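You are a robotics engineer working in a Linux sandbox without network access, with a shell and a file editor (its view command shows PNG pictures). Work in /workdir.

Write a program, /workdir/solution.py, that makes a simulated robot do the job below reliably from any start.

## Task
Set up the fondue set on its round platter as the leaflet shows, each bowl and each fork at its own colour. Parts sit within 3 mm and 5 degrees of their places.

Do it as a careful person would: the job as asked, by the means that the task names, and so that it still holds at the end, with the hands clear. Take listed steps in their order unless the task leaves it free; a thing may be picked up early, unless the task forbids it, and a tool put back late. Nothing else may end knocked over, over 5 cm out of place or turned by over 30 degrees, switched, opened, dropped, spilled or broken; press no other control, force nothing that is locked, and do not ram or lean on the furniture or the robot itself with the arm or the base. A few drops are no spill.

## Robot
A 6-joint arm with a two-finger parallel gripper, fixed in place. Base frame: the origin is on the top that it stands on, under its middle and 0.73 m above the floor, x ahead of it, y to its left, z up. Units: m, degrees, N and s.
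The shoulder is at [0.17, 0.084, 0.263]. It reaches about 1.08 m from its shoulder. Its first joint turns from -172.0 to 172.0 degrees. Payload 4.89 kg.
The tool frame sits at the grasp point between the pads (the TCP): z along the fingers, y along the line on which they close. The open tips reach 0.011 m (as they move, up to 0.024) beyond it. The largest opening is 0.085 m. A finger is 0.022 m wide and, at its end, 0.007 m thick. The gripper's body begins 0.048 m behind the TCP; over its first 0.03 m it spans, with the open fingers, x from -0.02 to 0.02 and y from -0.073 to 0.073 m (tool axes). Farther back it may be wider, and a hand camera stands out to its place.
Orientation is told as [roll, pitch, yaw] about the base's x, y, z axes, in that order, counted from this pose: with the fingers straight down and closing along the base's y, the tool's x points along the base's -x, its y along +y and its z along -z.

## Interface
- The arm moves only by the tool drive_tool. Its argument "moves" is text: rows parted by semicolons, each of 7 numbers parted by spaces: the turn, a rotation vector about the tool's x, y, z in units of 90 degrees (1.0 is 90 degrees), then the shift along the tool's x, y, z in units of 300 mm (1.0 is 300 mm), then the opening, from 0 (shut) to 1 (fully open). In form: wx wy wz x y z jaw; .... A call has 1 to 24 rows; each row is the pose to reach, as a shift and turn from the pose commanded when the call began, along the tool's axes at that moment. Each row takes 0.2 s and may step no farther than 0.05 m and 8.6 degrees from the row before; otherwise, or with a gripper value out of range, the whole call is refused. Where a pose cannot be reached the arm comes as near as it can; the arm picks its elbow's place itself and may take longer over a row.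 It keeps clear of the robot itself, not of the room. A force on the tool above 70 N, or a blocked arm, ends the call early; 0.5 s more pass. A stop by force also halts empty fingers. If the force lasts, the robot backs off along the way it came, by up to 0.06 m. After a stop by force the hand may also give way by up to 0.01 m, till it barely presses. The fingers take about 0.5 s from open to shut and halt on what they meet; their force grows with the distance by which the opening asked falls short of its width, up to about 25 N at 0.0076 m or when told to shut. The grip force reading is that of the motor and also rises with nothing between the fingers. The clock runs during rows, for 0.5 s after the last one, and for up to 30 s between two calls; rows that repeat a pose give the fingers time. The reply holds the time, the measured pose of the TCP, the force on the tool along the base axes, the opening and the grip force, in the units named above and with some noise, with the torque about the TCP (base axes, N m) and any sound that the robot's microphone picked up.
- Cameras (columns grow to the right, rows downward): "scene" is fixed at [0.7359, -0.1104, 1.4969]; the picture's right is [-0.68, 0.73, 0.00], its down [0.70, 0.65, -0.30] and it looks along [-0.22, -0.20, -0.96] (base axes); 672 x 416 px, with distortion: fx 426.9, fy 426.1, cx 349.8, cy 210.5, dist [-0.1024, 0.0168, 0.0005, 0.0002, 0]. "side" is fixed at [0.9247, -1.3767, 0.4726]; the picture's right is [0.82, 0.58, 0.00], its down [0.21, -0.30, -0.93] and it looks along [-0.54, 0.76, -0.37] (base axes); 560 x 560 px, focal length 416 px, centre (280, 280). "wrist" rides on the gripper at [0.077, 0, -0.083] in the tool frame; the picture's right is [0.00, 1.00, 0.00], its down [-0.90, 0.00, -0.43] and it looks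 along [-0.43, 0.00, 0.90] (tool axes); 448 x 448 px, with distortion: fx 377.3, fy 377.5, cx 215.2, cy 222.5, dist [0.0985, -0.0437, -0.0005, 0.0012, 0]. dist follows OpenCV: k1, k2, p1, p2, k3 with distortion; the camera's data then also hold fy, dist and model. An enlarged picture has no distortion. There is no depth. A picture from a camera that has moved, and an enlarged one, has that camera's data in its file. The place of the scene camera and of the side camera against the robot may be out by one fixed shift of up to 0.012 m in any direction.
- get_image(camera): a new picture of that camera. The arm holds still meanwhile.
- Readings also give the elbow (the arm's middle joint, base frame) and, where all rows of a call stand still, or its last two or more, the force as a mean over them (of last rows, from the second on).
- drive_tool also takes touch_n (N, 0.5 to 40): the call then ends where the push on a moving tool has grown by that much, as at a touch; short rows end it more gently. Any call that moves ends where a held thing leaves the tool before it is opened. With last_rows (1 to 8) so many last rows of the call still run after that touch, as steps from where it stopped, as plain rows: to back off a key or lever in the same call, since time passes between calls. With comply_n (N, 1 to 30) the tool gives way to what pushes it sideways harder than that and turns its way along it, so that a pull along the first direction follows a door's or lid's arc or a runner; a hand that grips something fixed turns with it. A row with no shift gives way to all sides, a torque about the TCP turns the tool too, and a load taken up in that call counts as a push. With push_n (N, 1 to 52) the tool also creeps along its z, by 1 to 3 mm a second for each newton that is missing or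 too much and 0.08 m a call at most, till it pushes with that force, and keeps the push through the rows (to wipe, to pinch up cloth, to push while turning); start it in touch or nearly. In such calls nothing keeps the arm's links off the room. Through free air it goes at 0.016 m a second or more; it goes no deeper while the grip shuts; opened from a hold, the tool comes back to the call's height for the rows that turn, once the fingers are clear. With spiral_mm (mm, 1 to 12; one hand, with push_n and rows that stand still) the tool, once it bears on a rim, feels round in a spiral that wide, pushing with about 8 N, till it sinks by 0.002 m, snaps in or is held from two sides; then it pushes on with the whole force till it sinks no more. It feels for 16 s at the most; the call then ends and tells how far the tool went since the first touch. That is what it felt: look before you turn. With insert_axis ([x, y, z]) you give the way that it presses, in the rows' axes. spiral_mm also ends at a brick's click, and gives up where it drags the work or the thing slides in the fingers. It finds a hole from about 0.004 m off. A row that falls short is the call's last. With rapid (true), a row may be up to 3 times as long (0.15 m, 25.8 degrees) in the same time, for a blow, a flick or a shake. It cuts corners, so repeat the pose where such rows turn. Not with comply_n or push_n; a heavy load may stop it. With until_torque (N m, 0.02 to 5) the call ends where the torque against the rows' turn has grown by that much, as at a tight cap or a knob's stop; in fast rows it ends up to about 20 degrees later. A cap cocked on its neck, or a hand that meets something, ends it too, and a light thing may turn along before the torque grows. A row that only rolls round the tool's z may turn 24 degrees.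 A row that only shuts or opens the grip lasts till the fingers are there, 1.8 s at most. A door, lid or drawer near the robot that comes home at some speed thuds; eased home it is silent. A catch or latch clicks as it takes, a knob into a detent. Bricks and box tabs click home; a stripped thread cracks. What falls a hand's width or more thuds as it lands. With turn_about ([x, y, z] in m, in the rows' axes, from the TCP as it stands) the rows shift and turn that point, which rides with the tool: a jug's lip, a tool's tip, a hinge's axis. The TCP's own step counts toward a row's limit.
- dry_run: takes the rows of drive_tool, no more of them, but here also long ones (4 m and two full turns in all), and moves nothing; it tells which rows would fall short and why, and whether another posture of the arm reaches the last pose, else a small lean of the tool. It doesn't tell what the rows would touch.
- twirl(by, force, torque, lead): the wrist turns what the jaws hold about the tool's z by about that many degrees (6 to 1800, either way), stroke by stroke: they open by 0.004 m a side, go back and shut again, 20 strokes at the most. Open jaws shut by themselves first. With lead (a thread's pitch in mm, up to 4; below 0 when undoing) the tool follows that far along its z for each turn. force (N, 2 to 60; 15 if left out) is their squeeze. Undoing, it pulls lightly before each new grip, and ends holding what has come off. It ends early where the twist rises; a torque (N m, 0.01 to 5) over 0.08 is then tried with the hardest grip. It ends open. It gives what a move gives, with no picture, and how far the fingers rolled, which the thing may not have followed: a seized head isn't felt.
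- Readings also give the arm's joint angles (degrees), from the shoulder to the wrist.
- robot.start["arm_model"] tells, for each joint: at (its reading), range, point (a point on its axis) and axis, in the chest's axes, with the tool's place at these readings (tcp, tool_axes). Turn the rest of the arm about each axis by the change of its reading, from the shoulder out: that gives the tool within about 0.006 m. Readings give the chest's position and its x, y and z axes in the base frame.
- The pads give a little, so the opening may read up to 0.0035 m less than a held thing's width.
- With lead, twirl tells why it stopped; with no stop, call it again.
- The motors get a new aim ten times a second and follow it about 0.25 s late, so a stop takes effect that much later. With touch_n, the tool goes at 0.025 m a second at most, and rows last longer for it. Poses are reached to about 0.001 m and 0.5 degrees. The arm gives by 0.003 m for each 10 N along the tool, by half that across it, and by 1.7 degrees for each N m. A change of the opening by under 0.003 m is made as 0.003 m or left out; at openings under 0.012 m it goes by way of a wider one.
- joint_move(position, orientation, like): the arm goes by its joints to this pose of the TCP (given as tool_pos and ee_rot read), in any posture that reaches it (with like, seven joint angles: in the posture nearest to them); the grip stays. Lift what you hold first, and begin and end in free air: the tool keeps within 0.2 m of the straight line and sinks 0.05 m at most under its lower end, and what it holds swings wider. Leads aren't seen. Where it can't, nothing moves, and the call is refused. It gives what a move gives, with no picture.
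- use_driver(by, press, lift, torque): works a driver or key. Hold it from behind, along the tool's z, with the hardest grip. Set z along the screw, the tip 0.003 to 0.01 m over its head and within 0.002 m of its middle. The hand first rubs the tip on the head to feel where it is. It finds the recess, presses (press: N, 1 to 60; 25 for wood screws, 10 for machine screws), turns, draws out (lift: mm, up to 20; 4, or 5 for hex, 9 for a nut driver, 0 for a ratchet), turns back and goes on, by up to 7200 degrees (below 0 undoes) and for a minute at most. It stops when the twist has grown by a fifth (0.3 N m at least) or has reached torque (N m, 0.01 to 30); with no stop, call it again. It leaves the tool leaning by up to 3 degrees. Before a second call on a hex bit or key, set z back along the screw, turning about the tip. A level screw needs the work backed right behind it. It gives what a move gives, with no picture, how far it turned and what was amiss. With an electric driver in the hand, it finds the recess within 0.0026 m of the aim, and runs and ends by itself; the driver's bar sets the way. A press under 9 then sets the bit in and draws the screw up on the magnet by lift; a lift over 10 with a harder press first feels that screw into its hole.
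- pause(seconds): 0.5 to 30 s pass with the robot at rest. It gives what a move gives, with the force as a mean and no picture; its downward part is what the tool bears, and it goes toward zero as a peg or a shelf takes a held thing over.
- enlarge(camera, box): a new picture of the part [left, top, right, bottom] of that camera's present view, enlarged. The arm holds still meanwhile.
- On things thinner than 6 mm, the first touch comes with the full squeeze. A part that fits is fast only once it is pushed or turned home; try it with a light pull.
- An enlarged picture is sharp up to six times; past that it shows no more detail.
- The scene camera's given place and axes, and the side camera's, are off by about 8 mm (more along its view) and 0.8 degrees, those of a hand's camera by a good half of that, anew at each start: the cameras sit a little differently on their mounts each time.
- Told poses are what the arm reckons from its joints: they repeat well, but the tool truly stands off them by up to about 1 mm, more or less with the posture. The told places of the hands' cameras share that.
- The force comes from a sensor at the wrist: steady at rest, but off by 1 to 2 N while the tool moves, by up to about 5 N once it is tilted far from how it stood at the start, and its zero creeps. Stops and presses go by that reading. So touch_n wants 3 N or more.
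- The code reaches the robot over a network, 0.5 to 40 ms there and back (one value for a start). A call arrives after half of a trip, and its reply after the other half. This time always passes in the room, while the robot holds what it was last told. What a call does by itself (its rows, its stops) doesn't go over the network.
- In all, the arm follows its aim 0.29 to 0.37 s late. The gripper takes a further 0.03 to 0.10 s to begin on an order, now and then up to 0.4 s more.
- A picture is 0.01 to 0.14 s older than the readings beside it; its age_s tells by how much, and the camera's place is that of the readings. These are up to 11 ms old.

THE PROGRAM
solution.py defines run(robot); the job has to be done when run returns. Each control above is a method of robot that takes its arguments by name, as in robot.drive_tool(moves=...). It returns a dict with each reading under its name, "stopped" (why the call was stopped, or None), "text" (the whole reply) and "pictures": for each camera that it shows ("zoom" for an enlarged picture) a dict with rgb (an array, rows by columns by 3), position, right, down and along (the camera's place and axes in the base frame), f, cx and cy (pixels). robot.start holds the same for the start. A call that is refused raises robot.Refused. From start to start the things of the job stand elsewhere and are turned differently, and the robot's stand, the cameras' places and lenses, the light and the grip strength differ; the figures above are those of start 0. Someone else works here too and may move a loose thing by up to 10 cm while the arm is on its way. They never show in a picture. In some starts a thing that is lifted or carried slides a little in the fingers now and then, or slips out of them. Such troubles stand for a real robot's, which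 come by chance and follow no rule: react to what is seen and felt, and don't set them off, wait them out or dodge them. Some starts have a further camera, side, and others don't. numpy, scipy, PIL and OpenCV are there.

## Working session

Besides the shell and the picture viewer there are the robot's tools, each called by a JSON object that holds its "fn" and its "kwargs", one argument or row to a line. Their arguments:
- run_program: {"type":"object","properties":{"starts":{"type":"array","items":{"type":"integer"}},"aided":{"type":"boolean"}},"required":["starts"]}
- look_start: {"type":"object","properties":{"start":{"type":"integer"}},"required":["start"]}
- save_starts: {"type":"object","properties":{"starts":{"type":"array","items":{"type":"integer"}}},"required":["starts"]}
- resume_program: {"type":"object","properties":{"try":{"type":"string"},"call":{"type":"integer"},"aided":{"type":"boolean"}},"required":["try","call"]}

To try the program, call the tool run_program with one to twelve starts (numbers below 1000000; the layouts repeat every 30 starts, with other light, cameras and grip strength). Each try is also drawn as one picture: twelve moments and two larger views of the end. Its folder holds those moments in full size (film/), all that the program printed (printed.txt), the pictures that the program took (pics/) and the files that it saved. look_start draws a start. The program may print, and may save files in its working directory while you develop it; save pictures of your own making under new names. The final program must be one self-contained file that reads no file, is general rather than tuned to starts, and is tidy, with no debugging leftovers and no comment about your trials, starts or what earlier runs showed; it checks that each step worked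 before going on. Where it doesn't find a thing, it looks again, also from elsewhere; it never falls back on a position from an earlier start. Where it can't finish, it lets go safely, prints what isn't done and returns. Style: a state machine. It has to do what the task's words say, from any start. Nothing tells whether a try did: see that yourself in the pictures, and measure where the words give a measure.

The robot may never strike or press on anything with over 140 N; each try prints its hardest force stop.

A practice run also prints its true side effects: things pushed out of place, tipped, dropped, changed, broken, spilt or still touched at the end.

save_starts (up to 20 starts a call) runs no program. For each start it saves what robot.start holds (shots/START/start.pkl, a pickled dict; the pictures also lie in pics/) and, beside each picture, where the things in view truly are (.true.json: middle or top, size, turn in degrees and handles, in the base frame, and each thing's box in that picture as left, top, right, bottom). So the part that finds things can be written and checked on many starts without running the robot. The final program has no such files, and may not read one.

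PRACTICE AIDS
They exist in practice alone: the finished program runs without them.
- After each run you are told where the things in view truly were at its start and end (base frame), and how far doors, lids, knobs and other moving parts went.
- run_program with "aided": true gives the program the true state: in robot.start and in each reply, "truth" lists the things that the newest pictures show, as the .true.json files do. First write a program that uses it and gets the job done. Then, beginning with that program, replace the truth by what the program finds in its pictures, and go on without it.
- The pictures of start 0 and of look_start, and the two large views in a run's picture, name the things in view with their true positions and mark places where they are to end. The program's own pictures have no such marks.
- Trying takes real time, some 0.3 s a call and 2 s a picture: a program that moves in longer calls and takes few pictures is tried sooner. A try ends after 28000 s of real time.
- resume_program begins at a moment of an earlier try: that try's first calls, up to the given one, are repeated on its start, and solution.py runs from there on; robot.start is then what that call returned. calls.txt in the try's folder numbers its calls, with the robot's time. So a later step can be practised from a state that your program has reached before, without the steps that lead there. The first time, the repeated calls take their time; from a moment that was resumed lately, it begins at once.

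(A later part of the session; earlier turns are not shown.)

```bash
cd /workdir && cat src/h_task.py
```

```text
# ------------------------------------------------------------------ moving among the things and looking at them

class Worker:
    """The arm and its camera, with what they know of the table and of the part in the hand."""

    def __init__(self, robot):
        self.robot, self.arm, self.scene = robot, Arm(robot), Scene()
        self.camera = Camera(inverse(self.arm.pose) @ told_pose(robot.start["pictures"]["wrist"]))
        self.part = None
        self.in_hand = None
        self.held_gap = 0.0

    def picture(self):
        return View(self.robot.get_image(camera="wrist")["pictures"]["wrist"], self.arm.gap, self.camera)

    def close_up(self, view, point):
        middle = np.clip(view.project(point), 40, np.array(view.rgb.shape[1::-1]) - 40).astype(int)
        box = [int(value) for value in (*(middle - 40), *(middle + 40))]
        return View(self.robot.enlarge(camera="wrist", box=box)["pictures"]["zoom"], self.arm.gap, self.camera)

    def way_to(self, pose):
        if self.in_hand is None:
            return find_way(self.scene.space(), self.arm.aim, pose, self.arm.gap)
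        return find_way(self.scene.space(self.part), self.arm.aim, pose, self.arm.gap, (self.part.kind, self.in_hand))

    def travel(self, pose):
        way = self.way_to(pose)
        if way is None:
            raise Setback("there is no free way")
        self.arm.move(*way)

    def look(self, target, distance, yaw, pitch=25):
        """A picture of the target from a new place, as near the wished viewpoint as there is room."""
        def cost(change):
            return abs(change[0]) / 40 + abs(change[1]) / 20 + abs(change[2] - 1) / 0.15

        space = self.scene.space()
        changes = sorted(itertools.product(range(-180, 180, 20), range(-45, 31, 15), (1, 0.85, 1.15, 0.7)), key=cost)
        poses = (self.camera.viewpoint(target, distance * factor, yaw + turn, pitch + lean)
                 for turn, lean, factor in changes)
        poses = (pose for pose in poses if norm((pose - self.arm.aim)[:3, 3]) > 0.03)
        for pose in itertools.islice((pose for pose in poses if space.room([pose], self.arm.gap) > 0.016), 4):
            way = self.way_to(pose)
            if way is not None:
                self.arm.move(*way)
                return self.picture()
        raise Setback("there is no place to look from")

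    def confirm(self, thing, views):
        if not self.scene.follow(thing, views):
            thing.in_doubt = True
            raise Setback(f"the {thing.name} is not where it was seen")

    def watch(self, part, views):
        """Takes one more picture of the part; the pictures since it last moved place a large part together."""
        before = part.middle
        views = [*views, self.picture()]
        self.confirm(part, views[-1:])
        if part.kind not in LARGE or norm(part.middle - before) > 0.006:
            return views[-1:]
        self.confirm(part, views)
        return views

    def is_holding(self):
        return self.in_hand is not None and abs(self.arm.gap - self.held_gap) < 0.004

    def measure_hold(self, view):
        tip = [self.close_up(view, apply(self.part.pose, 0.012 * UP))] if self.part.kind == "fork" else []
        return self.scene.in_hand(self.part, [view, *tip])

    def check_hold(self):
        """Measures how the part sits in the fingers now; returns the picture taken for it."""
        part = self.part
        if not self.is_holding():
            raise Setback(f"the {part.name} has left the fingers")
        view = self.picture()
        part.pose = view.tool @ self.in_hand
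        pose, rating = self.measure_hold(view)
        if rating < 0.45:
            part.pose = self.scene.search_hand(part, view)
            other, other_rating = self.measure_hold(view)
            pose, rating = (other, other_rating) if other_rating > rating + 0.08 else (pose, rating)
        if rating < 0.25:
            raise Setback(f"the {part.name} does not show in the fingers as expected")
        part.pose, self.in_hand = pose, inverse(view.tool) @ pose
        return [view]

    def rise(self, height):
        pose = shifted(self.arm.aim, height * UP)
        if posture(pose) is not None:
            self.arm.move(pose, step=height / 3)

    def withdraw(self):
        """Draws the hand back from whatever it is at."""
        self.rise(0.012)
        space = self.scene.space(self.part)
        ends = [backed_off(self.arm.aim, 0.06), shifted(self.arm.aim, 0.06 * UP), self.arm.aim]
        self.arm.move(max(ends, key=lambda pose: min(space.room([pose], self.arm.gap), 0.01)), step=0.02)


# ------------------------------------------------------------------ the job

# The shoulder swings through the place of the forks. Their rack has to be drawn at least so far
# ahead for the arm to work at the platter, and for it to reach out to the large parts.
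RACK_CLEAR_OF_PLATTER, RACK_CLEAR_OF_LARGE = 0.295, 0.38
HOOK_LEAN = 65.0
MOST_TRIES, MOST_SETBACKS = 7, 40

State = enum.Enum("State", "FIND_RACK FIND_PLATTER CALIBRATE SURVEY CHOOSE PULL_RACK APPROACH GRASP LIFT CARRY "
                           "LOWER INSERT RELEASE CHECK TURN_POT RECOVER RETURN_RACK FINISH DONE")


class Job(Worker):
    """The state machine: each state is the method of its name and returns the next state."""

    def __init__(self, robot):
        super().__init__(robot)
        self.rack_views, self.platter_views, self.part_views = [], [], []
        self.grip = self.turn = self.spot = self.origin = None
        self.rack_goal, self.pulled = RACK_CLEAR_OF_PLATTER, 0.0
        self.setbacks = 0
        self.inspected = self.given_up = False

    def run(self):
        state = State.FIND_RACK
        while state is not State.DONE:
            state = self.step(state)

    def step(self, state):
        try:
            return getattr(self, state.name.lower())()
        except (Setback, self.robot.Refused) as setback:
            print(f"{state.name}: {setback}")
            self.setbacks += 1
            self.given_up |= self.setbacks > MOST_SETBACKS
            return State.RECOVER if self.setbacks <= MOST_SETBACKS + 4 else State.FINISH

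    def give_up(self, reason):
        print(f"Giving up: {reason}")
        self.given_up = True
        return State.RETURN_RACK

    @property
    def tray(self):
        return apply(self.scene.rack.pose, (0.13, 0, 0))

    @property
    def goal(self):
        return self.scene.goal(self.part) if self.spot is None else self.spot

    def setting_pose(self):
        """The tool pose that puts the part, as last seen in the fingers, on its goal."""
        return self.goal @ spun(self.turn) @ inverse(self.part.pose) @ self.arm.aim

    def errors(self, part):
        """How far the part is from its place: sideways, in height, in lean and in turn."""
        goal = self.scene.goal(part)
        offset = part.middle - middle_of(part.kind, goal)
        turn = wrap(yaw_of(part.pose) - yaw_of(goal), SYMMETRY[part.kind]) if part.kind in ("stand", "pot") else 0.0
        return np.array([norm(offset[:2]), abs(offset[2]), tilt_of(part.pose), abs(turn)])

    def sits_well(self, part, leeway):
        """Whether the part is in its place; leeway goes from 0 (strict) to 1 (only just)."""
        if part.kind == "fork":
            strict, loose = [0.005, 0.005, 2.0, 1], [0.008, 0.005, 4.5, 1]
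        else:
            strict, loose = [0.002, 0.0022, 3.0, 1.2], [0.003, 0.003, 4.5, 3.0]
        return (self.errors(part) < np.add(strict, min(leeway, 1) * np.subtract(loose, strict))).all()

    # -------------------------------------------------------------- getting to know the table

    def find_rack(self):
        scene = self.scene
        self.arm.shift(max(0.35 - self.arm.aim[2, 3], 0) * UP, step=0.04)
        for target in np.array([(0.36, -0.12, 0), (0.36, 0.15, 0), (0.55, -0.1, 0), (0.42, -0.25, 0), (0.2, 0.35, 0)]):
            views = [self.look(target, 0.6, 0)]
            if scene.search(scene.rack, views, target, 0.3, LIKELY):
                scene.search_rack(views)
                views += [self.look(self.tray, 0.5, -40), self.look(self.tray, 0.47, 10)]
                if scene.follow(scene.rack, views[1:], (0.012,)) or scene.follow(scene.rack, views[2:], (0.012,)):
                    self.rack_views = views
                    return State.FIND_PLATTER
        scene.rack.pose = None
        return self.give_up("the forks' rack was not found")

    def find_platter(self):
        for bearing, yaw in ((-95, -70), (-95, -20), (-60, -40), (95, 60), (0, 0), (-115, -70)):
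            target = self.tray + polar(0.33, bearing)
            self.platter_views = [self.look(target, 0.6, yaw, 5)]
            if self.scene.search(self.scene.platter, self.platter_views, target, 0.3):
                return State.CALIBRATE
        return self.give_up("the platter was not found")

    def calibrate(self):
        scene, views = self.scene, self.platter_views
        for distance, yaw, pitch in ((0.45, -90, 0), (0.35, -150, -10), (0.33, -30, 25), (0.3, 10, 45), (0.5, 180, -5)):
            views.append(self.look(scene.platter.position + 0.05 * UP, distance, yaw, pitch))
        scene.calibrate(self.camera, views)
        if min(scene.rate(scene.platter, scene.platter.pose, [view])[0] for view in views[1:]) < SURE:
            self.camera.error, scene.platter.pose = np.zeros(6), None
            raise Setback("the pictures of the platter do not agree")
        if not scene.search_leaflet(views):
            views += [self.look(scene.platter.position + polar(0.15, bearing), 0.55, bearing, 0) for bearing in (180, -130)]
            scene.search_leaflet(views)
        for view in self.rack_views:
            view.maps.clear()
        scene.follow(scene.rack, self.rack_views, (0.012,))
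        scene.search_rack(self.rack_views)
        self.search_parts(self.rack_views[1:], self.tray, 0.25)
        return State.SURVEY

    def search_parts(self, views, centre, span):
        """Looks in the pictures for everything that is in doubt, the plainly coloured things first."""
        scene = self.scene
        for thing in sorted(scene.things, key=lambda thing: thing.name in ("burner", "white bowl")):
            if not thing.in_doubt:
                continue
            if thing.pose is None:
                thing.looks += 1
                scene.search(thing, views, centre, span)
            elif scene.is_in_sight(thing, views) and scene.follow(thing, views, (0.005, 0.012)):
                thing.placed &= self.bears_a_part(thing) or self.sits_well(thing, 1)
            elif thing.looks and norm((thing.position - centre)[:2]) < span + 0.1 * thing.looks:
                thing.placed &= not scene.search(thing, views, centre, span)

    def bears_a_part(self, thing):
        above = dict(burner="top", top="stand", stand="pot", pot="ring").get(thing.kind)
        return thing not in self.scene.parts or any(part.placed for part in self.scene.of_kind(above))

    def survey(self):
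        """Looks for the first thing in doubt: where it was, then farther around, then all over the table."""
        scene = self.scene
        thing = next((thing for thing in scene.things if thing.in_doubt), None)
        if thing is None:
            return State.CHOOSE
        middle = scene.platter.position
        beyond = azimuth(middle - self.tray)
        places = [(place, 0.5, 0.27) for place in (
            self.tray, *(middle + polar(0.35, beyond + turn) for turn in (10, 45, -25)), middle,
            middle + polar(0.25, beyond + 100), self.tray, middle + polar(0.45, beyond + 10))]
        if thing.pose is not None:
            last = self.tray if thing is scene.rack else thing.position * [1, 1, 0]
            size = 0.45 if thing.kind in ("platter", "rack", "pot", "fork") else 0.33
            places = [(last + thing.middle[2] * UP, size, 0.13), (last, 0.45, 0.2)] + places
        if thing.placed and thing.looks >= 2:
            thing.in_doubt = False
            return State.SURVEY
        if thing.looks >= len(places):
            return self.give_up(f"the {thing.name} was not found")
        target, distance, span = places[thing.looks]
        yaw = azimuth(target) + (-10, 50, -70)[thing.looks % 3]
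        thing.looks += thing.pose is not None
        self.search_parts([self.look(target, distance, yaw + turn, 15) for turn in (-30, 30)], target, span)
        return State.SURVEY

    def doubt(self, point, distance):
        for thing in self.scene.known():
            is_held = thing is self.part and self.in_hand is not None
            if norm((thing.position - point)[:2]) < distance and not is_held and not (
                    thing.kind == "fork" and thing is not self.part and not thing.placed) and not (
                    thing.placed and self.bears_a_part(thing)):
                thing.in_doubt = True

    # -------------------------------------------------------------- deciding what comes next

    def choose(self):
        scene = self.scene
        self.part = self.spot = self.grip = None
        due = next((left for step in scene.steps if (left := [part for part in step if not part.placed])), None)
        if due is None:
            if self.inspected:
                return State.RETURN_RACK
            self.inspected = True
            self.doubt(scene.platter.position, 0.15)
            return State.SURVEY
        if max(part.tries for part in due) >= MOST_TRIES:
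            return self.give_up(f"the {due[0].kind} could not be set in its place")
        if due[0].kind in (*LARGE, "fork"):
            self.rack_goal = RACK_CLEAR_OF_LARGE
        if self.pull_needed() > 0.008:
            if not self.strays():
                return State.PULL_RACK
            if self.pick(self.strays(), to_park=True):
                return State.APPROACH
        elif self.pick(due) or self.pick(self.neighbours(due), to_park=True):
            return State.APPROACH
        elif self.rack_goal < RACK_CLEAR_OF_LARGE:
            self.rack_goal = RACK_CLEAR_OF_LARGE
            return State.CHOOSE
        self.part = due[0]
        self.part.tries += 1
        raise Setback(f"there is no room to take hold of the {self.part.name} or what is in its way")

    def pick(self, parts, to_park=False):
        """Settles on the part that is best to take hold of, and on a spot if it is only to be put aside."""
        scene, best = self.scene, -np.inf
        for part in parts:
            for spot in scene.free_spots(part, self.platter_views)[:25] if to_park else [None]:
                goal = scene.goal(part) if spot is None else spot
                score, grip = choose_grip(scene.space(part), part, goal, self.arm.aim)
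                if score - part.tries > best:
                    best, self.part, self.spot = score - part.tries, part, spot
                if grip is not None:
                    break
        if self.part is not None and not to_park:
            self.part.tries += 1
        return self.part is not None

    def pull_needed(self):
        return self.rack_goal - self.scene.rack.position[0]

    def neighbours(self, parts):
        return [other for other in self.scene.parts if not other.placed and other.kind != "fork" and any(
            other is not part and norm((other.position - part.position)[:2]) < EXTENT[part.kind] + 0.05
            for part in parts)]

    def strays(self):
        """The parts that the tray would shove along rather than carry."""
        back, found = inverse(self.scene.rack.pose), []
        for part in self.scene.known(self.scene.platter, *self.scene.borne_by(self.scene.rack), self.scene.rack):
            x, y, _ = apply(back, part.position)
            radius = SOLIDS[part.kind][0][2]
            if not part.placed and 0 < x < TRAY[1] + self.pull_needed() + radius + 0.01 and abs(y) < TRAY[3] + radius:
                found.append(part)
        return found

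    # -------------------------------------------------------------- making room for the shoulder

    def at_rack(self, ahead, height):
        return self.scene.rack.pose @ hand_pose((ahead, 0, height), 0, HOOK_LEAN)

    def pull_rack(self):
        """Hooks the finger tips over the rack, between the forks, and draws it ahead with its tray."""
        arm, rack = self.arm, self.scene.rack
        self.travel(self.at_rack(0.10, 0.14))
        arm.set_opening(0.052)
        self.confirm(rack, [self.picture()])
        arm.move(self.at_rack(0.05, 0.094), rest=0)
        if arm.feel(self.at_rack(-0.014, 0.094), 6, 0.005):
            raise Setback("the fingers met something above the rack")
        if not arm.feel(self.at_rack(-0.014, 0.07)) or abs(arm.aim[2, 3] - 0.081) > 0.006:
            raise Setback("the fingers did not come down on the rack")
        distance, ahead = self.pull_needed() + 0.003, rack.pose[:3, 0]
        arm.shift((distance + 0.008) * ahead, step=0.004)
        self.pulled += distance
        self.scene.put(rack, shifted(rack.pose, distance * ahead))
        arm.shift(0.012 * UP, step=0.01)
        arm.shift(0.09 * ahead + 0.02 * UP)
        self.doubt(self.tray, 0.22)
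        return State.SURVEY

    def return_rack(self):
        """Pushes the rack and its tray back to where they stood."""
        arm, rack = self.arm, self.scene.rack
        self.part = self.grip = None
        if self.pulled < 0.015:
            return State.FINISH
        views = [self.look(self.tray, 0.4, 0)]
        if not (self.scene.follow(rack, views) or self.scene.search(rack, views, rack.position, 0.15, LIKELY)):
            raise Setback("the rack does not show")
        before, back = rack.position.copy(), -rack.pose[:3, 0]
        self.travel(self.at_rack(0.09, 0.10))
        arm.set_opening(0.07)
        arm.move(self.at_rack(0.055, 0.05), step=0.02, rest=0)
        arm.feel(self.at_rack(0.02, 0.05))
        start = arm.aim[:3, 3]
        arm.feel(shifted(arm.aim, (self.pulled + 0.002) * back), 20, 0.005)
        self.scene.put(rack, shifted(rack.pose, arm.aim[:3, 3] - start))
        arm.shift(-0.05 * back + 0.03 * UP)
        self.scene.follow(rack, [self.look(self.tray, 0.4, 0)], (0.012,))
        self.pulled -= (rack.position - before) @ back
        if self.pulled > 0.03:
            raise Setback("the rack did not go all the way back")
        return State.FINISH

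    # -------------------------------------------------------------- setting one part

    def approach(self):
        part, scene = self.part, self.scene
        opening, views = GRIPS[part.kind][1], []
        if part.kind in LARGE:
            views = [self.look(part.middle, 0.36, azimuth(part.position) + turn, 10) for turn in (-40, 20)]
            self.confirm(part, views)
        for _ in range(3):
            self.grip = choose_grip(scene.space(part), part, self.goal, self.arm.aim)[1]
            if self.grip is None:
                raise Setback(f"there is no room to take hold of the {part.name}")
            planned = part.pose @ self.grip
            self.travel(backed_off(planned, APPROACH))
            self.arm.set_opening(opening)
            views = self.part_views = self.watch(part, views)
            pose = part.pose @ self.grip
            if norm((pose - planned)[:3, 3]) < 0.008 and room_to_work(scene.space(part), pose, opening, 0.07) > -0.001:
                return State.GRASP
        raise Setback(f"the {part.name} keeps showing somewhere else")

    def grasp(self):
        part, arm = self.part, self.arm
        pose = part.pose @ self.grip
        arm.move(backed_off(pose, 0.04), step=0.02, rest=0)
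        if arm.feel(pose, 5, 0.005):
            raise Setback(f"the fingers met something on their way to the {part.name}")
        view = self.picture() if part.kind == "fork" else self.watch(part, self.part_views)[-1]
        if norm((part.pose @ self.grip - pose)[:3, 3]) > 0.004:
            raise Setback(f"the {part.name} is not between the fingers")
        arm.set_opening(0)
        if abs(arm.gap - GRIPS[part.kind][0]) > 0.0045:
            raise Setback(f"the fingers did not shut on the {part.name} as they should")
        self.origin, self.held_gap = part.pose, arm.gap
        self.in_hand, part.placed = inverse(view.tool) @ part.pose, False
        return State.LIFT

    def lift(self):
        self.arm.shift((0.075 if self.part.kind == "fork" else 0.045) * UP, step=0.015)
        self.check_hold()
        return State.CARRY

    def sees_platter(self, views):
        """Follows the platter; under the ring it is hidden, and the pot tells whether it has stayed."""
        scene = self.scene
        if scene.is_in_sight(scene.platter, views):
            return scene.follow(scene.platter, views, (0.0025, 0.008))
        return self.part.kind == "ring" and scene.follow(scene.of_kind("pot")[0], views, (0.0025,))

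    def carry(self):
        part, scene = self.part, self.scene
        self.check_hold()
        self.turn = choose_release(scene.space(part), part.kind, self.in_hand, self.goal, self.arm.aim)[1]
        if self.turn is None and self.spot is None:
            self.spot = self.origin
            return State.CARRY
        self.turn = self.turn or 0
        for height in (0.08, 0.16, 0.24):
            self.travel(shifted(self.setting_pose(), height * UP))
            views = self.check_hold()
            if self.spot is not None or self.sees_platter(views):
                return State.INSERT if part.kind == "fork" else State.LOWER
            if height > 0.1 and scene.search(scene.platter, views, scene.platter.position, 0.13):
                return State.CARRY
        raise Setback("the platter does not show")

    def line_up(self, height):
        """Brings the held part to the height over its goal; tells whether the goal has stayed where it was."""
        scene = self.scene
        for _ in range(4):
            self.arm.move(shifted(self.setting_pose(), height * UP), step=0.02)
            views = self.check_hold()
            if self.spot is None and scene.is_in_sight(scene.platter, views) and not self.sees_platter(views):
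                return False
            if norm(shifted(self.setting_pose(), height * UP)[:3, 3] - self.arm.aim[:3, 3]) < 0.003:
                break
        return True

    def lower(self):
        arm, part, scene = self.arm, self.part, self.scene
        for allowed in (0.003, 0.009, 0.009):
            if not self.line_up(0.016):
                arm.shift(0.06 * UP)
                return State.CARRY
            target = self.setting_pose()
            arm.move(shifted(target, 0.013 * UP), rest=1)
            touched = arm.feel(shifted(target, -0.012 * UP))
            views = self.check_hold()
            if self.spot is not None and touched:
                return State.RELEASE
            stayed = not scene.is_in_sight(scene.platter, views) or self.sees_platter(views)
            sideways, high = self.errors(part)[:2]
            if touched and stayed and sideways < 0.004 and high < allowed:
                return State.RELEASE
            arm.shift(0.016 * UP, step=0.008)
            self.check_hold()
        raise Setback(f"the {part.name} does not go down into its place")

    def insert(self):
        """Feeds the fork into its tube and stands it against the wall, where it stays upright."""
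        arm = self.arm
        for _ in range(4):
            if not self.line_up(0.067):
                arm.shift(0.04 * UP)
                return State.CARRY
            target, flat_side = self.setting_pose(), (self.goal @ spun(self.turn))[:3, 1]
            arm.move(shifted(target, 0.066 * UP), rest=1)
            if not arm.feel(shifted(target, 0.004 * UP)) or arm.aim[2, 3] < target[2, 3] + 0.008:
                arm.shift(0.0042 * flat_side * (self.spot is None), step=0.002)
                if arm.feel(shifted(arm.aim, -0.012 * UP), step=0.0015):
                    self.part.pose = self.goal @ spun(self.turn)
                    return State.RELEASE
            arm.shift((target[2, 3] + 0.067 - arm.aim[2, 3]) * UP, step=0.01)
            self.check_hold()
        raise Setback(f"the {self.part.name} does not go into its tube")

    def release(self):
        self.arm.set_opening(GRIPS[self.part.kind][1])
        self.in_hand = None
        self.arm.move(backed_off(self.arm.aim, APPROACH), step=0.02)
        return State.CHECK

    def check(self):
        part, scene = self.part, self.scene
        if part.kind in LARGE:
            views = [self.look(part.middle, 0.3, azimuth(part.position) + turn, 10) for turn in (20, -50)]
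        else:
            views = [self.picture()]
        if self.spot is None:
            part.pose = self.goal @ spun(self.turn)
            self.confirm(scene.platter, views)
        self.confirm(part, views)
        if self.given_up:
            return State.RETURN_RACK
        if self.spot is None:
            part.placed = self.sits_well(part, (part.tries - 1) / 3)
            if part.kind == "pot" and not part.placed and (self.errors(part) < [0.002, 0.0022, 3, 8]).all():
                return State.TURN_POT
        return State.CHOOSE

    def turn_pot(self):
        """Shuts the fingers about the place where the handle should be, which turns the pot on its stand."""
        arm, opening = self.arm, 0.066
        self.part.tries += 1
        grip = hand_pose(apply(POT_HANDLE, 0.06 * UP) + 0.012 * UP, 180)
        self.travel(backed_off(self.goal @ grip, APPROACH))
        arm.set_opening(opening)
        self.confirm(self.scene.platter, [self.picture()])
        if arm.feel(self.goal @ grip, 5, 0.005):
            raise Setback("the fingers met something on their way to the pot's handle")
        arm.set_opening(0.021)
        arm.set_opening(opening)
        arm.move(backed_off(arm.aim, APPROACH), step=0.02)
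        return State.CHECK

    # -------------------------------------------------------------- after a setback, and at the end

    def recover(self):
        """Gets the hand clear, then goes on with what it still holds or looks at the things again."""
        arm, part, scene = self.arm, self.part, self.scene
        arm.move()
        if self.is_holding():
            part.tries += 1
            if part.tries < MOST_TRIES + 2 and self.setbacks < MOST_SETBACKS + 2:
                self.spot = self.origin if part.tries >= MOST_TRIES or self.given_up else self.spot
                self.rise(0.03)
                return State.CARRY
            arm.feel(shifted(arm.aim, -arm.aim[2, 3] * UP))
        if self.in_hand is not None:
            below = middle_of(part.kind, arm.pose @ self.in_hand) * [1, 1, 0]
            part.pose = spun(yaw_of(arm.pose @ self.in_hand), below + scene.level_under(below) * UP)
            self.in_hand = None
        elif self.grip is not None:
            part.failed_grips.append((part.pose @ self.grip)[:3, :3])
        self.grip = None
        if part:
            part.in_doubt = True
            arm.set_opening(GRIPS[part.kind][1])
        self.withdraw()
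        if scene.rack.pose is None or not self.rack_views:
            return State.FINISH if self.given_up else State.FIND_RACK
        if scene.platter.pose is None or len(self.platter_views) < 6:
            return State.FINISH if self.given_up else State.FIND_PLATTER
        self.doubt(arm.aim[:3, 3], 0.2)
        return State.RETURN_RACK if self.given_up else State.SURVEY

    def finish(self):
        try:
            if self.in_hand is not None:
                self.arm.feel(shifted(self.arm.aim, -self.arm.aim[2, 3] * UP))
                self.arm.set_opening(GRIPS[self.part.kind][1])
            self.withdraw()
        except (Setback, self.robot.Refused) as setback:
            print(f"The hand could not be drawn back: {setback}")
        undone = [f"the {part.name} is not in its place" for part in self.scene.parts if not part.placed]
        if self.pulled > 0.03:
            undone.append("the forks' rack is not back where it stood")
        print("Not done: " + "; ".join(undone) if undone else "The fondue set is set up.")
        return State.DONE


def run(robot):
    Job(robot).run()
```

```bash
cd /workdir && cat src/g_scene.py
```

```text
# ------------------------------------------------------------------ what is known of the table

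SURE, LIKELY = 0.52, 0.40
LEAFLET_SLOPE = 60.0


def levelled(kind, pose):
    """The upright pose that has its top where the given one has."""
    return spun(yaw_of(pose), top_of(kind, pose) - HEIGHT[kind] * UP)


def slid(pose, tool, x, z, roll, pitch):
    """A held part's pose after a shift along and a turn about the tool's axes."""
    return tool @ frame((x, 0, z), rotation([roll, pitch, 0])) @ inverse(tool) @ pose


def is_glossy(kind, pose, views):
    """Whether the inside shows sharp glints, as a glazed bowl does and the burner's wadding does not."""
    top, glints = top_of(kind, pose), []
    inside = np.vstack([circle(r, int(r / 0.0004) + 1, top - 0.004 * UP) for r in np.arange(0, 0.019, 0.002)])
    for view in views:
        pixels, seen = view.sight(inside)
        if seen.mean() > 0.8:
            grey, scale = view.rgb.astype(np.float32).mean(2), view.scale(top)
            fine, coarse = (cv2.GaussianBlur(grey, (0, 0), size * scale) for size in (0.0007, 0.002))
            detail = view.sample(fine - coarse, pixels[seen])
            glints.append(detail.max() / (np.median(abs(detail)) + 1e-6))
    return bool(glints) and np.mean(glints) > 10


class Scene:
    """The things on the table, and how they are found and followed in pictures."""

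    def __init__(self):
        self.platter, self.rack = Thing("platter"), Thing("rack")
        self.steps = [[Thing("burner")], [Thing("top")], [Thing("bowl", colour) for colour in SEAT_ANGLE],
                      [Thing("stand")], [Thing("pot")], [Thing("ring")],
                      [Thing("fork", colour) for colour in TUBE_ANGLE]]
        self.parts = [part for step in self.steps for part in step]
        self.things = [self.platter, self.rack, *self.parts]
        self.leaflet = np.zeros((0, 4))

    def of_kind(self, *kinds):
        return [part for part in self.parts if part.kind in kinds]

    def known(self, *skip):
        return [thing for thing in self.things if thing.pose is not None and thing not in skip]

    def space(self, *skip):
        return Space(np.vstack([self.leaflet] + [thing.balls() for thing in self.known(*skip)]))

    def others(self, thing):
        return [(other.kind, other.pose) for other in self.known(thing)]

    def goal(self, part):
        return self.platter.pose @ part.place_on_platter()

    def shape(self, thing):
        if thing is not self.platter:
            return SHAPES[thing.kind]
        return platter_shape(tuple(bowl.colour for bowl in self.of_kind("bowl") if not bowl.placed),
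                             not self.parts[0].placed)

    def tray_margin(self, point):
        """How far within the tray's edges the point lies."""
        x, y, _ = apply(inverse(self.rack.pose), point)
        return min(x - TRAY[0], TRAY[1] - x, y - TRAY[2], TRAY[3] - y)

    def is_over_platter(self, point):
        return self.platter.pose is not None and norm((point - self.platter.position)[:2]) < 0.14

    def level_under(self, point):
        """The height of what bears a part there; off the platter and tray, between the table's and a mat's."""
        if self.is_over_platter(point):
            return PLATTER_TOP
        return TRAY_TOP if self.tray_margin(point) > 0 else 0.003

    def borne_by(self, thing):
        if thing is self.platter:
            return [part for part in self.parts if part.placed]
        if thing is self.rack and thing.pose is not None:
            return [part for part in self.known(thing, self.platter) if self.tray_margin(part.position) > 0.008]
        return []

    def put(self, thing, pose):
        """Notes a thing's pose; what it bears goes along with it."""
        for part in self.borne_by(thing):
            part.pose = pose @ inverse(thing.pose) @ part.pose
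        thing.pose, thing.in_doubt, thing.looks = pose, False, 0

    def rate(self, thing, pose, views):
        """How well the pictures bear the pose out (0 to 1), and how much of the thing they show."""
        shape, others = self.shape(thing), self.others(thing)
        clear, share = match(shape, pose, views, others)
        return clear * min(1.0, 0.4 + colour_share(shape, thing.colour, pose, views, others)), share

    def examine(self, thing, guess, views, reach, any_yaw=False):
        """The thing's pose near the guess: upright, unless leaning clearly suits the pictures better."""
        kind, shape, others = thing.kind, self.shape(thing), self.others(thing)

        def fitted(pose, spread, reach):
            return fit(shape, pose, views, spread, reach, others, frame(top_of(kind, pose)))

        def clearness(pose):
            return match(shape, pose, views, others)[0]

        def evidence(pose):
            clear, share = match(shape, pose, views, others)
            return (clear - 0.35) * share

        def with_best_yaw(pose, spread):
            yaws = range(0, SYMMETRY[kind], 3) if any_yaw else range(-14, 15, 2) if kind == "pot" else ()
            return fitted(max((pose @ spun(yaw) for yaw in yaws), key=evidence), spread, 0.0025) if yaws else pose

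        if kind in ("platter", "rack"):
            flat = spun(yaw_of(guess), guess[:3, 3] * [1, 1, 0])
            return fitted(flat, [reach / 2, reach / 2, 3e-4, 0.02, 0.02, 300 * reach], reach)
        if kind == "fork":
            slot = guess @ frame(0.05 * UP)
            leaning = [slot @ frame(axes=rotation([a, b, 0])) @ frame(-0.05 * UP)
                       for a, b in itertools.product(np.arange(-4, 4.1, 1), repeat=2)]
            pose = max(leaning, key=lambda pose: self.rate(thing, pose, views)[0])
            return fit(shape, pose, views, [0.001, 0.001, 0.001, 2, 2, 0.01], 0.0025, others, slot)
        is_near = max(view.scale(guess[:3, 3]) for view in views) > 1300
        depth = 0.004 if is_near or kind in LARGE else 0.001
        level, lean = [reach, reach, depth, 0.1, 0.1, 3], [0.004, 0.004, depth, 8, 8, 3]
        pose = with_best_yaw(fitted(levelled(kind, guess), level, reach), level)
        if self.tray_margin(pose[:3, 3]) > 0.03 and clearness(pose) > 0.55:
            return pose
        leaning = fitted(fitted(guess if tilt_of(guess) > 2 else pose, lean, 0.005), lean, 0.0025)
        if tilt_of(leaning) > 2:
            leaning = with_best_yaw(leaning, lean)
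        gain = 0.025 if kind in LARGE or (is_near and kind != "burner") else 0.09
        return leaning if tilt_of(leaning) > 2 and clearness(leaning) > clearness(pose) + gain else pose

    def is_bare_seat(self, point, views):
        """Whether one of the platter's seats lies under the point, with nothing in it."""
        seats = [self.platter.pose @ frame(polar(SEAT_CIRCLE, angle)) for angle in SEAT_ANGLE.values()]
        return any(norm((seat[:3, 3] - point)[:2]) < 0.025 and match(SHAPES["seat"], seat, views)[0] > 0.7
                   for seat in seats)

    def is_possible(self, thing, pose, views):
        """Whether the thing can be there: not sunk into what bears it, nor mistaken for something else."""
        middle = middle_of(thing.kind, pose)
        on_platter = thing in self.parts and self.is_over_platter(middle)
        if min(pose[2, 3], top_of(thing.kind, pose)[2]) < PLATTER_TOP * on_platter - 0.007:
            return False
        if on_platter and thing.kind in ("bowl", "burner") and tilt_of(pose) > 8 and self.is_bare_seat(middle, views):
            return False
        return all(norm(middle - other.middle) > 0.012 for other in self.known(thing)
                   if not other.in_doubt and (other.kind in LARGE) == (thing.kind in LARGE))

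    def shows(self, thing, share):
        return share > (0.06 if thing is self.platter else 0.2)

    def is_in_sight(self, thing, views):
        return self.shows(thing, 0.8 * self.rate(thing, thing.pose, views)[1])

    def follow(self, thing, views, reaches=(0.0035, 0.008)):
        """Tells whether the pictures show the thing near where it was, and notes its pose."""
        for reach in reaches:
            pose = self.examine(thing, thing.pose, views, reach)
            rating, share = self.rate(thing, pose, views)
            if rating > LIKELY and self.shows(thing, share) and self.is_possible(thing, pose, views):
                self.put(thing, pose)
                return True
        return False

    def sightings(self, thing, views, centre, span):
        """Places around the centre where the pictures show the thing, as (rating, pose), best first."""
        turn = dict(platter=6, rack=4, pot=12, stand=30, ring=20, top=15).get(thing.kind, 360)
        level = 0.0 if thing.kind in ("platter", "rack") else self.level_under(centre)
        guesses = [spun(yaw, (*centre[:2], level)) for yaw in range(0, SYMMETRY[thing.kind] or 360, turn)]
        tried, found = [], []
        for guess in sweep(self.shape(thing), thing.colour, guesses, views, span, 0.004):
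            if len(tried) < 7 and all(norm(guess - other) > 0.012 for other in tried) and (
                    sum(norm(guess[:3, 3] - other[:3, 3]) < 0.03 for other in tried) < 3):
                tried.append(guess)
                if thing in self.parts:
                    guess = shifted(guess, (self.level_under(guess[:3, 3]) - level) * UP)
                pose = self.examine(thing, guess, views, 0.008, any_yaw=True)
                rating, share = self.rate(thing, pose, views)
                if share > (0.8 if thing.kind == "pot" else 0.3) and self.is_possible(thing, pose, views):
                    found.append((rating, pose))
        return sorted(found, key=lambda entry: -entry[0])

    def search(self, thing, views, centre, span, needed=SURE):
        """Tells whether the pictures show the thing around the centre, and notes its pose."""
        for rating, pose in self.sightings(thing, views, centre, span):
            is_pale = thing.name in ("burner", "white bowl")
            if rating > needed and not (is_pale and is_glossy(thing.kind, pose, views) != (thing.kind == "bowl")):
                self.put(thing, pose)
                return True
        return False

    def search_rack(self, views):
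        """Tells by their caps which fork stands in which slot; returns whether all were plain to see."""
        forks, shape = self.of_kind("fork"), SHAPES["fork"]
        table = []
        for slot in SLOTS:
            poses = [self.rack.pose @ spun(90, (0, slot, TRAY_TOP)) @ frame(axes=rotation([lean, 0, 0]))
                     for lean in np.arange(-3, 3.1, 1)]
            pose = max(poses, key=lambda pose: match(shape, pose, views)[0])
            table.append((pose, [colour_share(shape, fork.colour, pose, views) for fork in forks]))
        shares = np.array([row for _, row in table])
        slots, chosen = linear_sum_assignment(-shares)
        for slot, index in zip(slots, chosen):
            self.put(forks[index], table[slot][0])
        return np.sort(shares[slots, chosen])[1] > 0.6

    def search_leaflet(self, views):
        """Finds the leaflet's foot as the near border of the paper, and fences off the slope behind it."""
        middle, points = self.platter.position, []
        for view in views:
            paper = cv2.morphologyEx((view.colour("paper") == 255).astype(np.uint8), cv2.MORPH_CLOSE, np.ones((5, 5)))
            size = int(0.075 * view.scale(middle))
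            paper = cv2.morphologyEx(paper, cv2.MORPH_OPEN, np.ones((size, size)), borderValue=0)
            points += list(view.on_level(np.argwhere(paper[::4, ::4])[:, ::-1] * 4, 0.0) - middle)
        points = np.array([point for point in points if 0.14 < norm(point) < 0.34]).reshape(-1, 3)
        if len(points) < 200:
            return False
        distance, bearing = max((np.percentile(points @ polar(1, bearing), 1), bearing) for bearing in range(360))
        if distance < 0.12:
            return False
        along = points @ polar(1, bearing + 90)
        self.leaflet = np.array([[*(middle + polar(distance + z / np.tan(np.radians(LEAFLET_SLOPE)), bearing, z)
                                    + polar(aside, bearing + 90)), 0.005] for z in np.arange(0, 0.28, 0.025)
                                 for aside in np.arange(along.min() - 0.02, along.max() + 0.04, 0.025)])
        return True

    def free_spots(self, part, views):
        """Places on the bare table around the platter that are out of the tray's way, the nearest first."""
        space, spots = self.space(part), []
        for distance, bearing in itertools.product((0.2, 0.23, 0.26, 0.3), range(0, 360, 6)):
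            spot = self.platter.position + polar(distance, bearing)
            if abs(apply(inverse(self.rack.pose), spot)[1]) < TRAY[3] + EXTENT[part.kind] or (
                    load_distance(SOLIDS[part.kind], space.points - spot) - space.radii).min() < 0.022:
                continue
            around = np.vstack([circle(EXTENT[part.kind], 24, spot), spot])
            bare = [view.sample(view.colour("table"), pixels).mean() / 255
                    for view in views for pixels, seen in [view.sight(around)] if seen.all()]
            if bare and np.median(bare) > 0.9:
                spots.append(spot)
        return [spun(yaw_of(part.pose), spot) for spot in sorted(spots, key=lambda spot: norm(spot - part.position))]

    def calibrate(self, camera, views):
        """Fits the camera's place on its mount to views of the platter, and its colours to the white seat."""
        self.platter.pose = fit(self.shape(self.platter), self.platter.pose, views, [0.01, 0.01, 1e-4, 0.01, 0.01, 2],
                                0.012, camera=camera)
        seat = apply(self.platter.pose, circle(0.012, 12, polar(SEAT_CIRCLE, SEAT_ANGLE["white"], 0.024)))
        whites = np.vstack([view.sample(view.rgb, pixels)[seen] for view in views for pixels, seen in [view.sight(seat)]])
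        whites = whites[whites.max(1) < 250]
        if len(whites):
            camera.balance = np.median(whites.mean(1, keepdims=True) / (whites + 1e-3), 0)
            for view in views:
                view.maps.clear()

    def in_hand(self, part, views):
        """The held part's pose near the one expected, and how well the pictures bear it out."""
        shape, tool, others = SHAPES[part.kind], views[0].tool, self.others(part)

        def clearest(poses, views):
            return max(poses, key=lambda pose: match(shape, pose, views)[0])

        if part.kind == "fork":
            swings = itertools.product((0, -0.4, 0.4, -0.8, 0.8), np.arange(-3, 3.1, 0.25))
            pose = clearest((slid(part.pose, tool, 0, 0, *swing) for swing in swings), views)
            pose = clearest((pose @ spun(yaw) for yaw in range(-40, 41, 5)), views[1:])
            found = [fit(shape, pose, views, [0.001, 0.001, 0.003, 0.5, 1, 8], 0.0017, (), tool)]
        elif part.kind == "pot":
            rolled = (slid(part.pose, tool, 0, 0, roll, 0) for roll in range(-9, 10, 3))
            found = [clearest((fit(shape, pose, views, [0.002, 0.002, 0.002, 2, 2, 1.5], 0.0035, (), tool)
                               for pose in rolled), views)]
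        else:
            found = [part.pose] + [fit(shape, part.pose, views, spread, reach, others, tool) for spread, reach in (
                ([0.001, 0.001, 0.001, 0.5, 1, 0.7], 0.0025), ([0.004, 0.002, 0.005, 2, 6, 3], 0.008))]
        ratings = [self.rate(part, pose, views)[0] - doubt for pose, doubt in zip(found, (0, 0.02, 0.09))]
        return found[np.argmax(ratings)], max(ratings)

    def search_hand(self, part, view):
        """The pose of a held part that has slid farther in the fingers."""
        shape, is_fork = SHAPES[part.kind], part.kind == "fork"
        slides = itertools.product((0,) if is_fork else (-0.006, 0, 0.006), (0, 0.006, 0.012), (0,),
                                   np.linspace(-15, 15, 21) if is_fork else range(-24, 25, 8))
        poses = (fit(shape, slid(part.pose, view.tool, *slide), [view], [0.003, 0.001, 0.003, 1, 4, 3], 0.005, (),
                     view.tool) for slide in slides)
        return max(poses, key=lambda pose: self.rate(part, pose, [view])[0])
```

```bash
cd /workdir && cat src/a_geometry.py src/b_parts.py src/d_grasp.py
```

```text
"""Sets up the fondue set on its platter, in the leaflet's order, guided by the wrist camera.

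Poses are 4 x 4 matrices in the base frame; lengths are in metres and angles in degrees.
A part's own frame has its origin in the middle of its foot and z along its axis.
"""
import enum
import functools
import itertools

import cv2
import numpy as np
from scipy.optimize import linear_sum_assignment
from scipy.spatial.transform import Rotation


# ------------------------------------------------------------------ geometry

UP = np.array([0.0, 0.0, 1.0])
FINGERS_DOWN = np.diag([-1.0, 1.0, -1.0])
norm = np.linalg.norm


def unit(v):
    return np.asarray(v, float) / norm(v)


def wrap(angle, period=360.0):
    return (angle + period / 2) % period - period / 2


def polar(radius, angle, z=0.0):
    a = np.radians(angle)
    return np.array([radius * np.cos(a), radius * np.sin(a), z])


def azimuth(v):
    return np.degrees(np.arctan2(v[1], v[0]))


def rotation(vector):
    """Rotation matrix of a rotation vector given in degrees."""
    return cv2.Rodrigues(np.radians(np.asarray(vector, float)))[0]


def rotation_vector(matrix):
    return Rotation.from_matrix(matrix).as_rotvec(degrees=True)


def frame(position=(0, 0, 0), axes=np.eye(3)):
    pose = np.eye(4)
    pose[:3, :3], pose[:3, 3] = axes, position
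    return pose


def spun(yaw, position=(0, 0, 0)):
    return frame(position, rotation(yaw * UP))


def inverse(pose):
    return frame(-pose[:3, :3].T @ pose[:3, 3], pose[:3, :3].T)


def apply(pose, points):
    return np.asarray(points, float) @ pose[:3, :3].T + pose[:3, 3]


def shifted(pose, shift):
    return frame(pose[:3, 3] + shift, pose[:3, :3])


def swing(start, end):
    """Rotation vector of the shortest turn from one direction to another."""
    axis = np.cross(start, end)
    if norm(axis) < 1e-9:
        return np.zeros(3) if np.dot(start, end) > 0 else np.array([180.0, 0, 0])
    return unit(axis) * np.degrees(np.arctan2(norm(axis), np.dot(start, end)))


def tilt_of(pose):
    return norm(swing(UP, pose[:3, 2]))


def yaw_of(pose):
    return azimuth(rotation(swing(pose[:3, 2], UP)) @ pose[:3, 0])


def hand_pose(position, yaw, pitch=0.0, roll=0.0):
    """Fingers down, turned by yaw, then pitched about the closing line and rolled."""
    axes = rotation(yaw * UP) @ FINGERS_DOWN @ rotation([0, pitch, 0]) @ rotation([roll, 0, 0])
    return frame(position, axes)


def circle(radius, count, centre=(0, 0, 0), start=0.0):
    a = start + np.arange(count) * 2 * np.pi / count
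    return np.stack([radius * np.cos(a), radius * np.sin(a), 0 * a], 1) + centre


def line_distance(points, start, end):
    line = end - start
    along = np.clip((points - start) @ line / (line @ line + 1e-12), 0, 1)
    return norm(points - start - along[:, None] * line, axis=1)


def box_distance(points, low, high):
    """Signed distances (points by boxes) to boxes that lie along the axes."""
    outside = np.maximum(low - points[:, None], points[:, None] - high)
    return norm(np.maximum(outside, 0), axis=2) + np.minimum(outside.max(2), 0)


# ------------------------------------------------------------------ the set, as the leaflet shows it

SEAT_ANGLE = dict(red=90, purple=150, white=210, blue=270, yellow=30, green=330)
TUBE_ANGLE = dict(red=60, purple=120, white=180, blue=240, yellow=0, green=300)
LEG_ANGLES = (0, 120, 240)
SEAT_CIRCLE, TUBE_CIRCLE, LEG_CIRCLE = 0.1077, 0.1257, 0.059
PLATTER_TOP, TUBE_TOP = 0.022, 0.082
RACK_TOP, TRAY_TOP, FORK_LENGTH = 0.068, 0.008, 0.230
SLOTS = np.linspace(-0.1, 0.1, 6)
TRAY = (-0.035, 0.234, -0.154, 0.154)
LARGE = ("stand", "pot", "ring")


def upright(radius, bottom, top, at=(0, 0, 0)):
    return np.array(at) + bottom * UP, np.array(at) + top * UP, radius


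# Rough solids for keeping clear: cylinders given by both ends and the radius.
SOLIDS = dict(
    burner=[upright(0.029, 0, 0.030)],
    top=[upright(0.030, 0, 0.009), upright(0.016, 0.009, 0.023)],
    bowl=[upright(0.029, 0, 0.036)],
    stand=[upright(0.066, 0.078, 0.088)] + [upright(0.004, 0, 0.08, polar(LEG_CIRCLE, a)) for a in LEG_ANGLES],
    pot=[upright(0.070, 0, 0.085), (polar(0.07, 0, 0.0565), polar(0.16, 0, 0.0565), 0.012)],
    ring=[upright(0.064, 0, 0.014), upright(0.028, 0.014, 0.028)],
    fork=[upright(0.004, 0, 0.14), upright(0.0065, 0.14, FORK_LENGTH)],
    platter=[upright(0.145, 0.015, 0.024)]
    + [upright(0.0075, 0.02, TUBE_TOP, polar(TUBE_CIRCLE, a)) for a in TUBE_ANGLE.values()],
    rack=[(np.array([x, -0.124, z]), np.array([x, 0.124, z]), 0.009) for x in (-0.009, 0.009)
          for z in (0.02, 0.04, 0.06)],
)
# Smallest turn about its axis that leaves a part looking the same (0: any turn does).
SYMMETRY = dict(burner=0, top=45, bowl=0, stand=120, pot=360, ring=60, fork=0, platter=360, rack=360)
HEIGHT = dict(burner=0.030, top=0.023, bowl=0.036, stand=0.088, pot=0.085, ring=0.028, fork=FORK_LENGTH,
              platter=PLATTER_TOP, rack=RACK_TOP)


def outline(solids):
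    """Balls (x, y, z, radius) that trace the surface of a set of cylinders."""
    balls = []
    for start, end, radius in solids:
        count, inset = int(norm(end - start) / 0.014) + 2, 0.6 * radius * unit(end - start)
        if radius <= 0.012:
            balls += [[*level, radius] for level in np.linspace(start + inset, end - inset, count)]
            continue
        levels = np.linspace(start, end, count)
        rings = [(level, radius) for level in levels] + [(end, r) for r in np.arange(0.01, radius - 0.01, 0.025)]
        for level, r in rings:
            balls += [[*point, 0.001] for point in circle(r, int(r / 0.0022) + 6, level)]
    return np.array(balls)


OUTLINES = {kind: outline(solids) for kind, solids in SOLIDS.items()}
EXTENT = {kind: norm(balls[:, :3], axis=1).max() + 0.012 for kind, balls in OUTLINES.items()}


def top_of(kind, pose):
    return apply(pose, HEIGHT[kind] * UP)


def middle_of(kind, pose):
    return apply(pose, HEIGHT[kind] / 2 * UP)


class Thing:
    """A loose thing and where it was last seen."""

    def __init__(self, kind, colour=None):
        self.kind, self.colour = kind, colour
        self.name = f"{colour} {kind}" if colour else kind
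        self.pose = None
        self.placed = False
        self.in_doubt = True
        self.looks = self.tries = 0
        self.failed_grips = []

    @property
    def position(self):
        return self.pose[:3, 3]

    @property
    def middle(self):
        return middle_of(self.kind, self.pose)

    def balls(self):
        balls = OUTLINES[self.kind]
        return np.c_[apply(self.pose, balls[:, :3]), balls[:, 3]]

    def place_on_platter(self):
        """The thing's goal in the platter's frame."""
        if self.kind == "bowl":
            return frame(polar(SEAT_CIRCLE, SEAT_ANGLE[self.colour], PLATTER_TOP))
        if self.kind == "fork":
            return frame(polar(TUBE_CIRCLE, TUBE_ANGLE[self.colour], PLATTER_TOP))
        height = dict(burner=0.0, top=0.0235, stand=0.0, pot=0.0805, ring=0.159)[self.kind]
        return spun(SEAT_ANGLE["green"] if self.kind == "pot" else 0, (PLATTER_TOP + height) * UP)


# ------------------------------------------------------------------ choosing how to hold a part

# Width between the pads, opening on the way in, and the lowest level the finger tips may reach.
GRIPS = dict(burner=(0.058, 0.070, 0.011), top=(0.031, 0.046, 0.0115), bowl=(0.058, 0.070, 0.013),
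             stand=(0.014, 0.034, 0.070), pot=(0.0065, 0.026, 0.060), ring=(0.055, 0.072, 0.0165),
             fork=(0.012, 0.025, 0.198))
APPROACH = 0.06


def grips_for(kind):
    """Tool poses in the part's frame that hold it, with a cost for being unsteady or hard to watch."""
    width, _, floor = GRIPS[kind]
    pitches = dict(fork=(8, 15), ring=(15, 25, 35, 45, 52)).get(kind, (15, 25, 35, 45))
    yaws = dict(fork=(90, 270), ring=range(0, 360, 6)).get(kind, range(0, 360, 15))
    for pitch in (0, *pitches, *np.negative(pitches)):
        lean = np.radians(pitch)
        height = floor + finger_reach(width) * np.cos(lean) + 0.011 * abs(np.sin(lean))
        cost = abs(pitch) / 45 + max(-pitch, 0) / 20
        for yaw in yaws:
            if kind not in ("stand", "pot"):
                yield hand_pose(height * UP, yaw, pitch), cost
            elif kind == "stand" or abs(wrap(yaw)) > 40:
                for side in (90, -90):
                    hides_handle = kind == "pot" and not 0 < wrap(yaw) * side / 90 < 65
                    rim = LEG_CIRCLE if kind == "stand" else 0.061
                    yield hand_pose(polar(rim, yaw, height), yaw + side, pitch), cost + hides_handle


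def backed_off(pose, distance):
    return shifted(pose, -distance * pose[:3, 2])


def room_to_work(space, pose, opening, rise):
    """Room for going in to the pose, opening or shutting there, and lifting."""
    poses = [pose, backed_off(pose, 0.02), backed_off(pose, APPROACH), shifted(pose, rise / 2 * UP),
             shifted(pose, rise * UP)]
    return space.room(poses, opening, give_up=0.0)


def choose_release(space, kind, in_hand, goal, present):
    """Of the turns that leave the goal the same, the one with good room and little turning: score and turn."""
    best = (-np.inf, None)
    present_yaw = lean_and_yaw(present)[1]
    for turn in range(0, 360, SYMMETRY[kind] or 15):
        pose = goal @ spun(turn) @ inverse(in_hand)
        room = room_to_work(space, pose, GRIPS[kind][1], 0.07)
        score = min(room, 0.012) / 0.003 - abs(lean_and_yaw(pose)[1] - present_yaw) / 240
        if room > 0 and score > best[0]:
            best = (score, turn)
    return best


def choose_grip(space, thing, goal, present):
    """The grip that leaves the most room both where the part is and where it is to go: score and grip."""
    present_yaw = lean_and_yaw(present)[1]
    ranked = []
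    for grip, cost in grips_for(thing.kind):
        pose = thing.pose @ grip
        room = room_to_work(space, pose, GRIPS[thing.kind][1], 0.07)
        if room > 0:
            cost += abs(lean_and_yaw(pose)[1] - present_yaw) / 480
            cost += 0.8 * sum(norm(pose[:3, :3] - axes) < 0.3 for axes in thing.failed_grips)
            ranked.append((min(room, 0.012) / 0.003 - cost, grip))
    best, best_score = None, -np.inf
    for score, grip in sorted(ranked, key=lambda entry: -entry[0])[:80]:
        if score + 4 <= best_score + 0.15:
            break
        score += choose_release(space, thing.kind, inverse(grip), goal, thing.pose @ grip)[0]
        if score > best_score:
            best, best_score = grip, score
    return best_score, best
```

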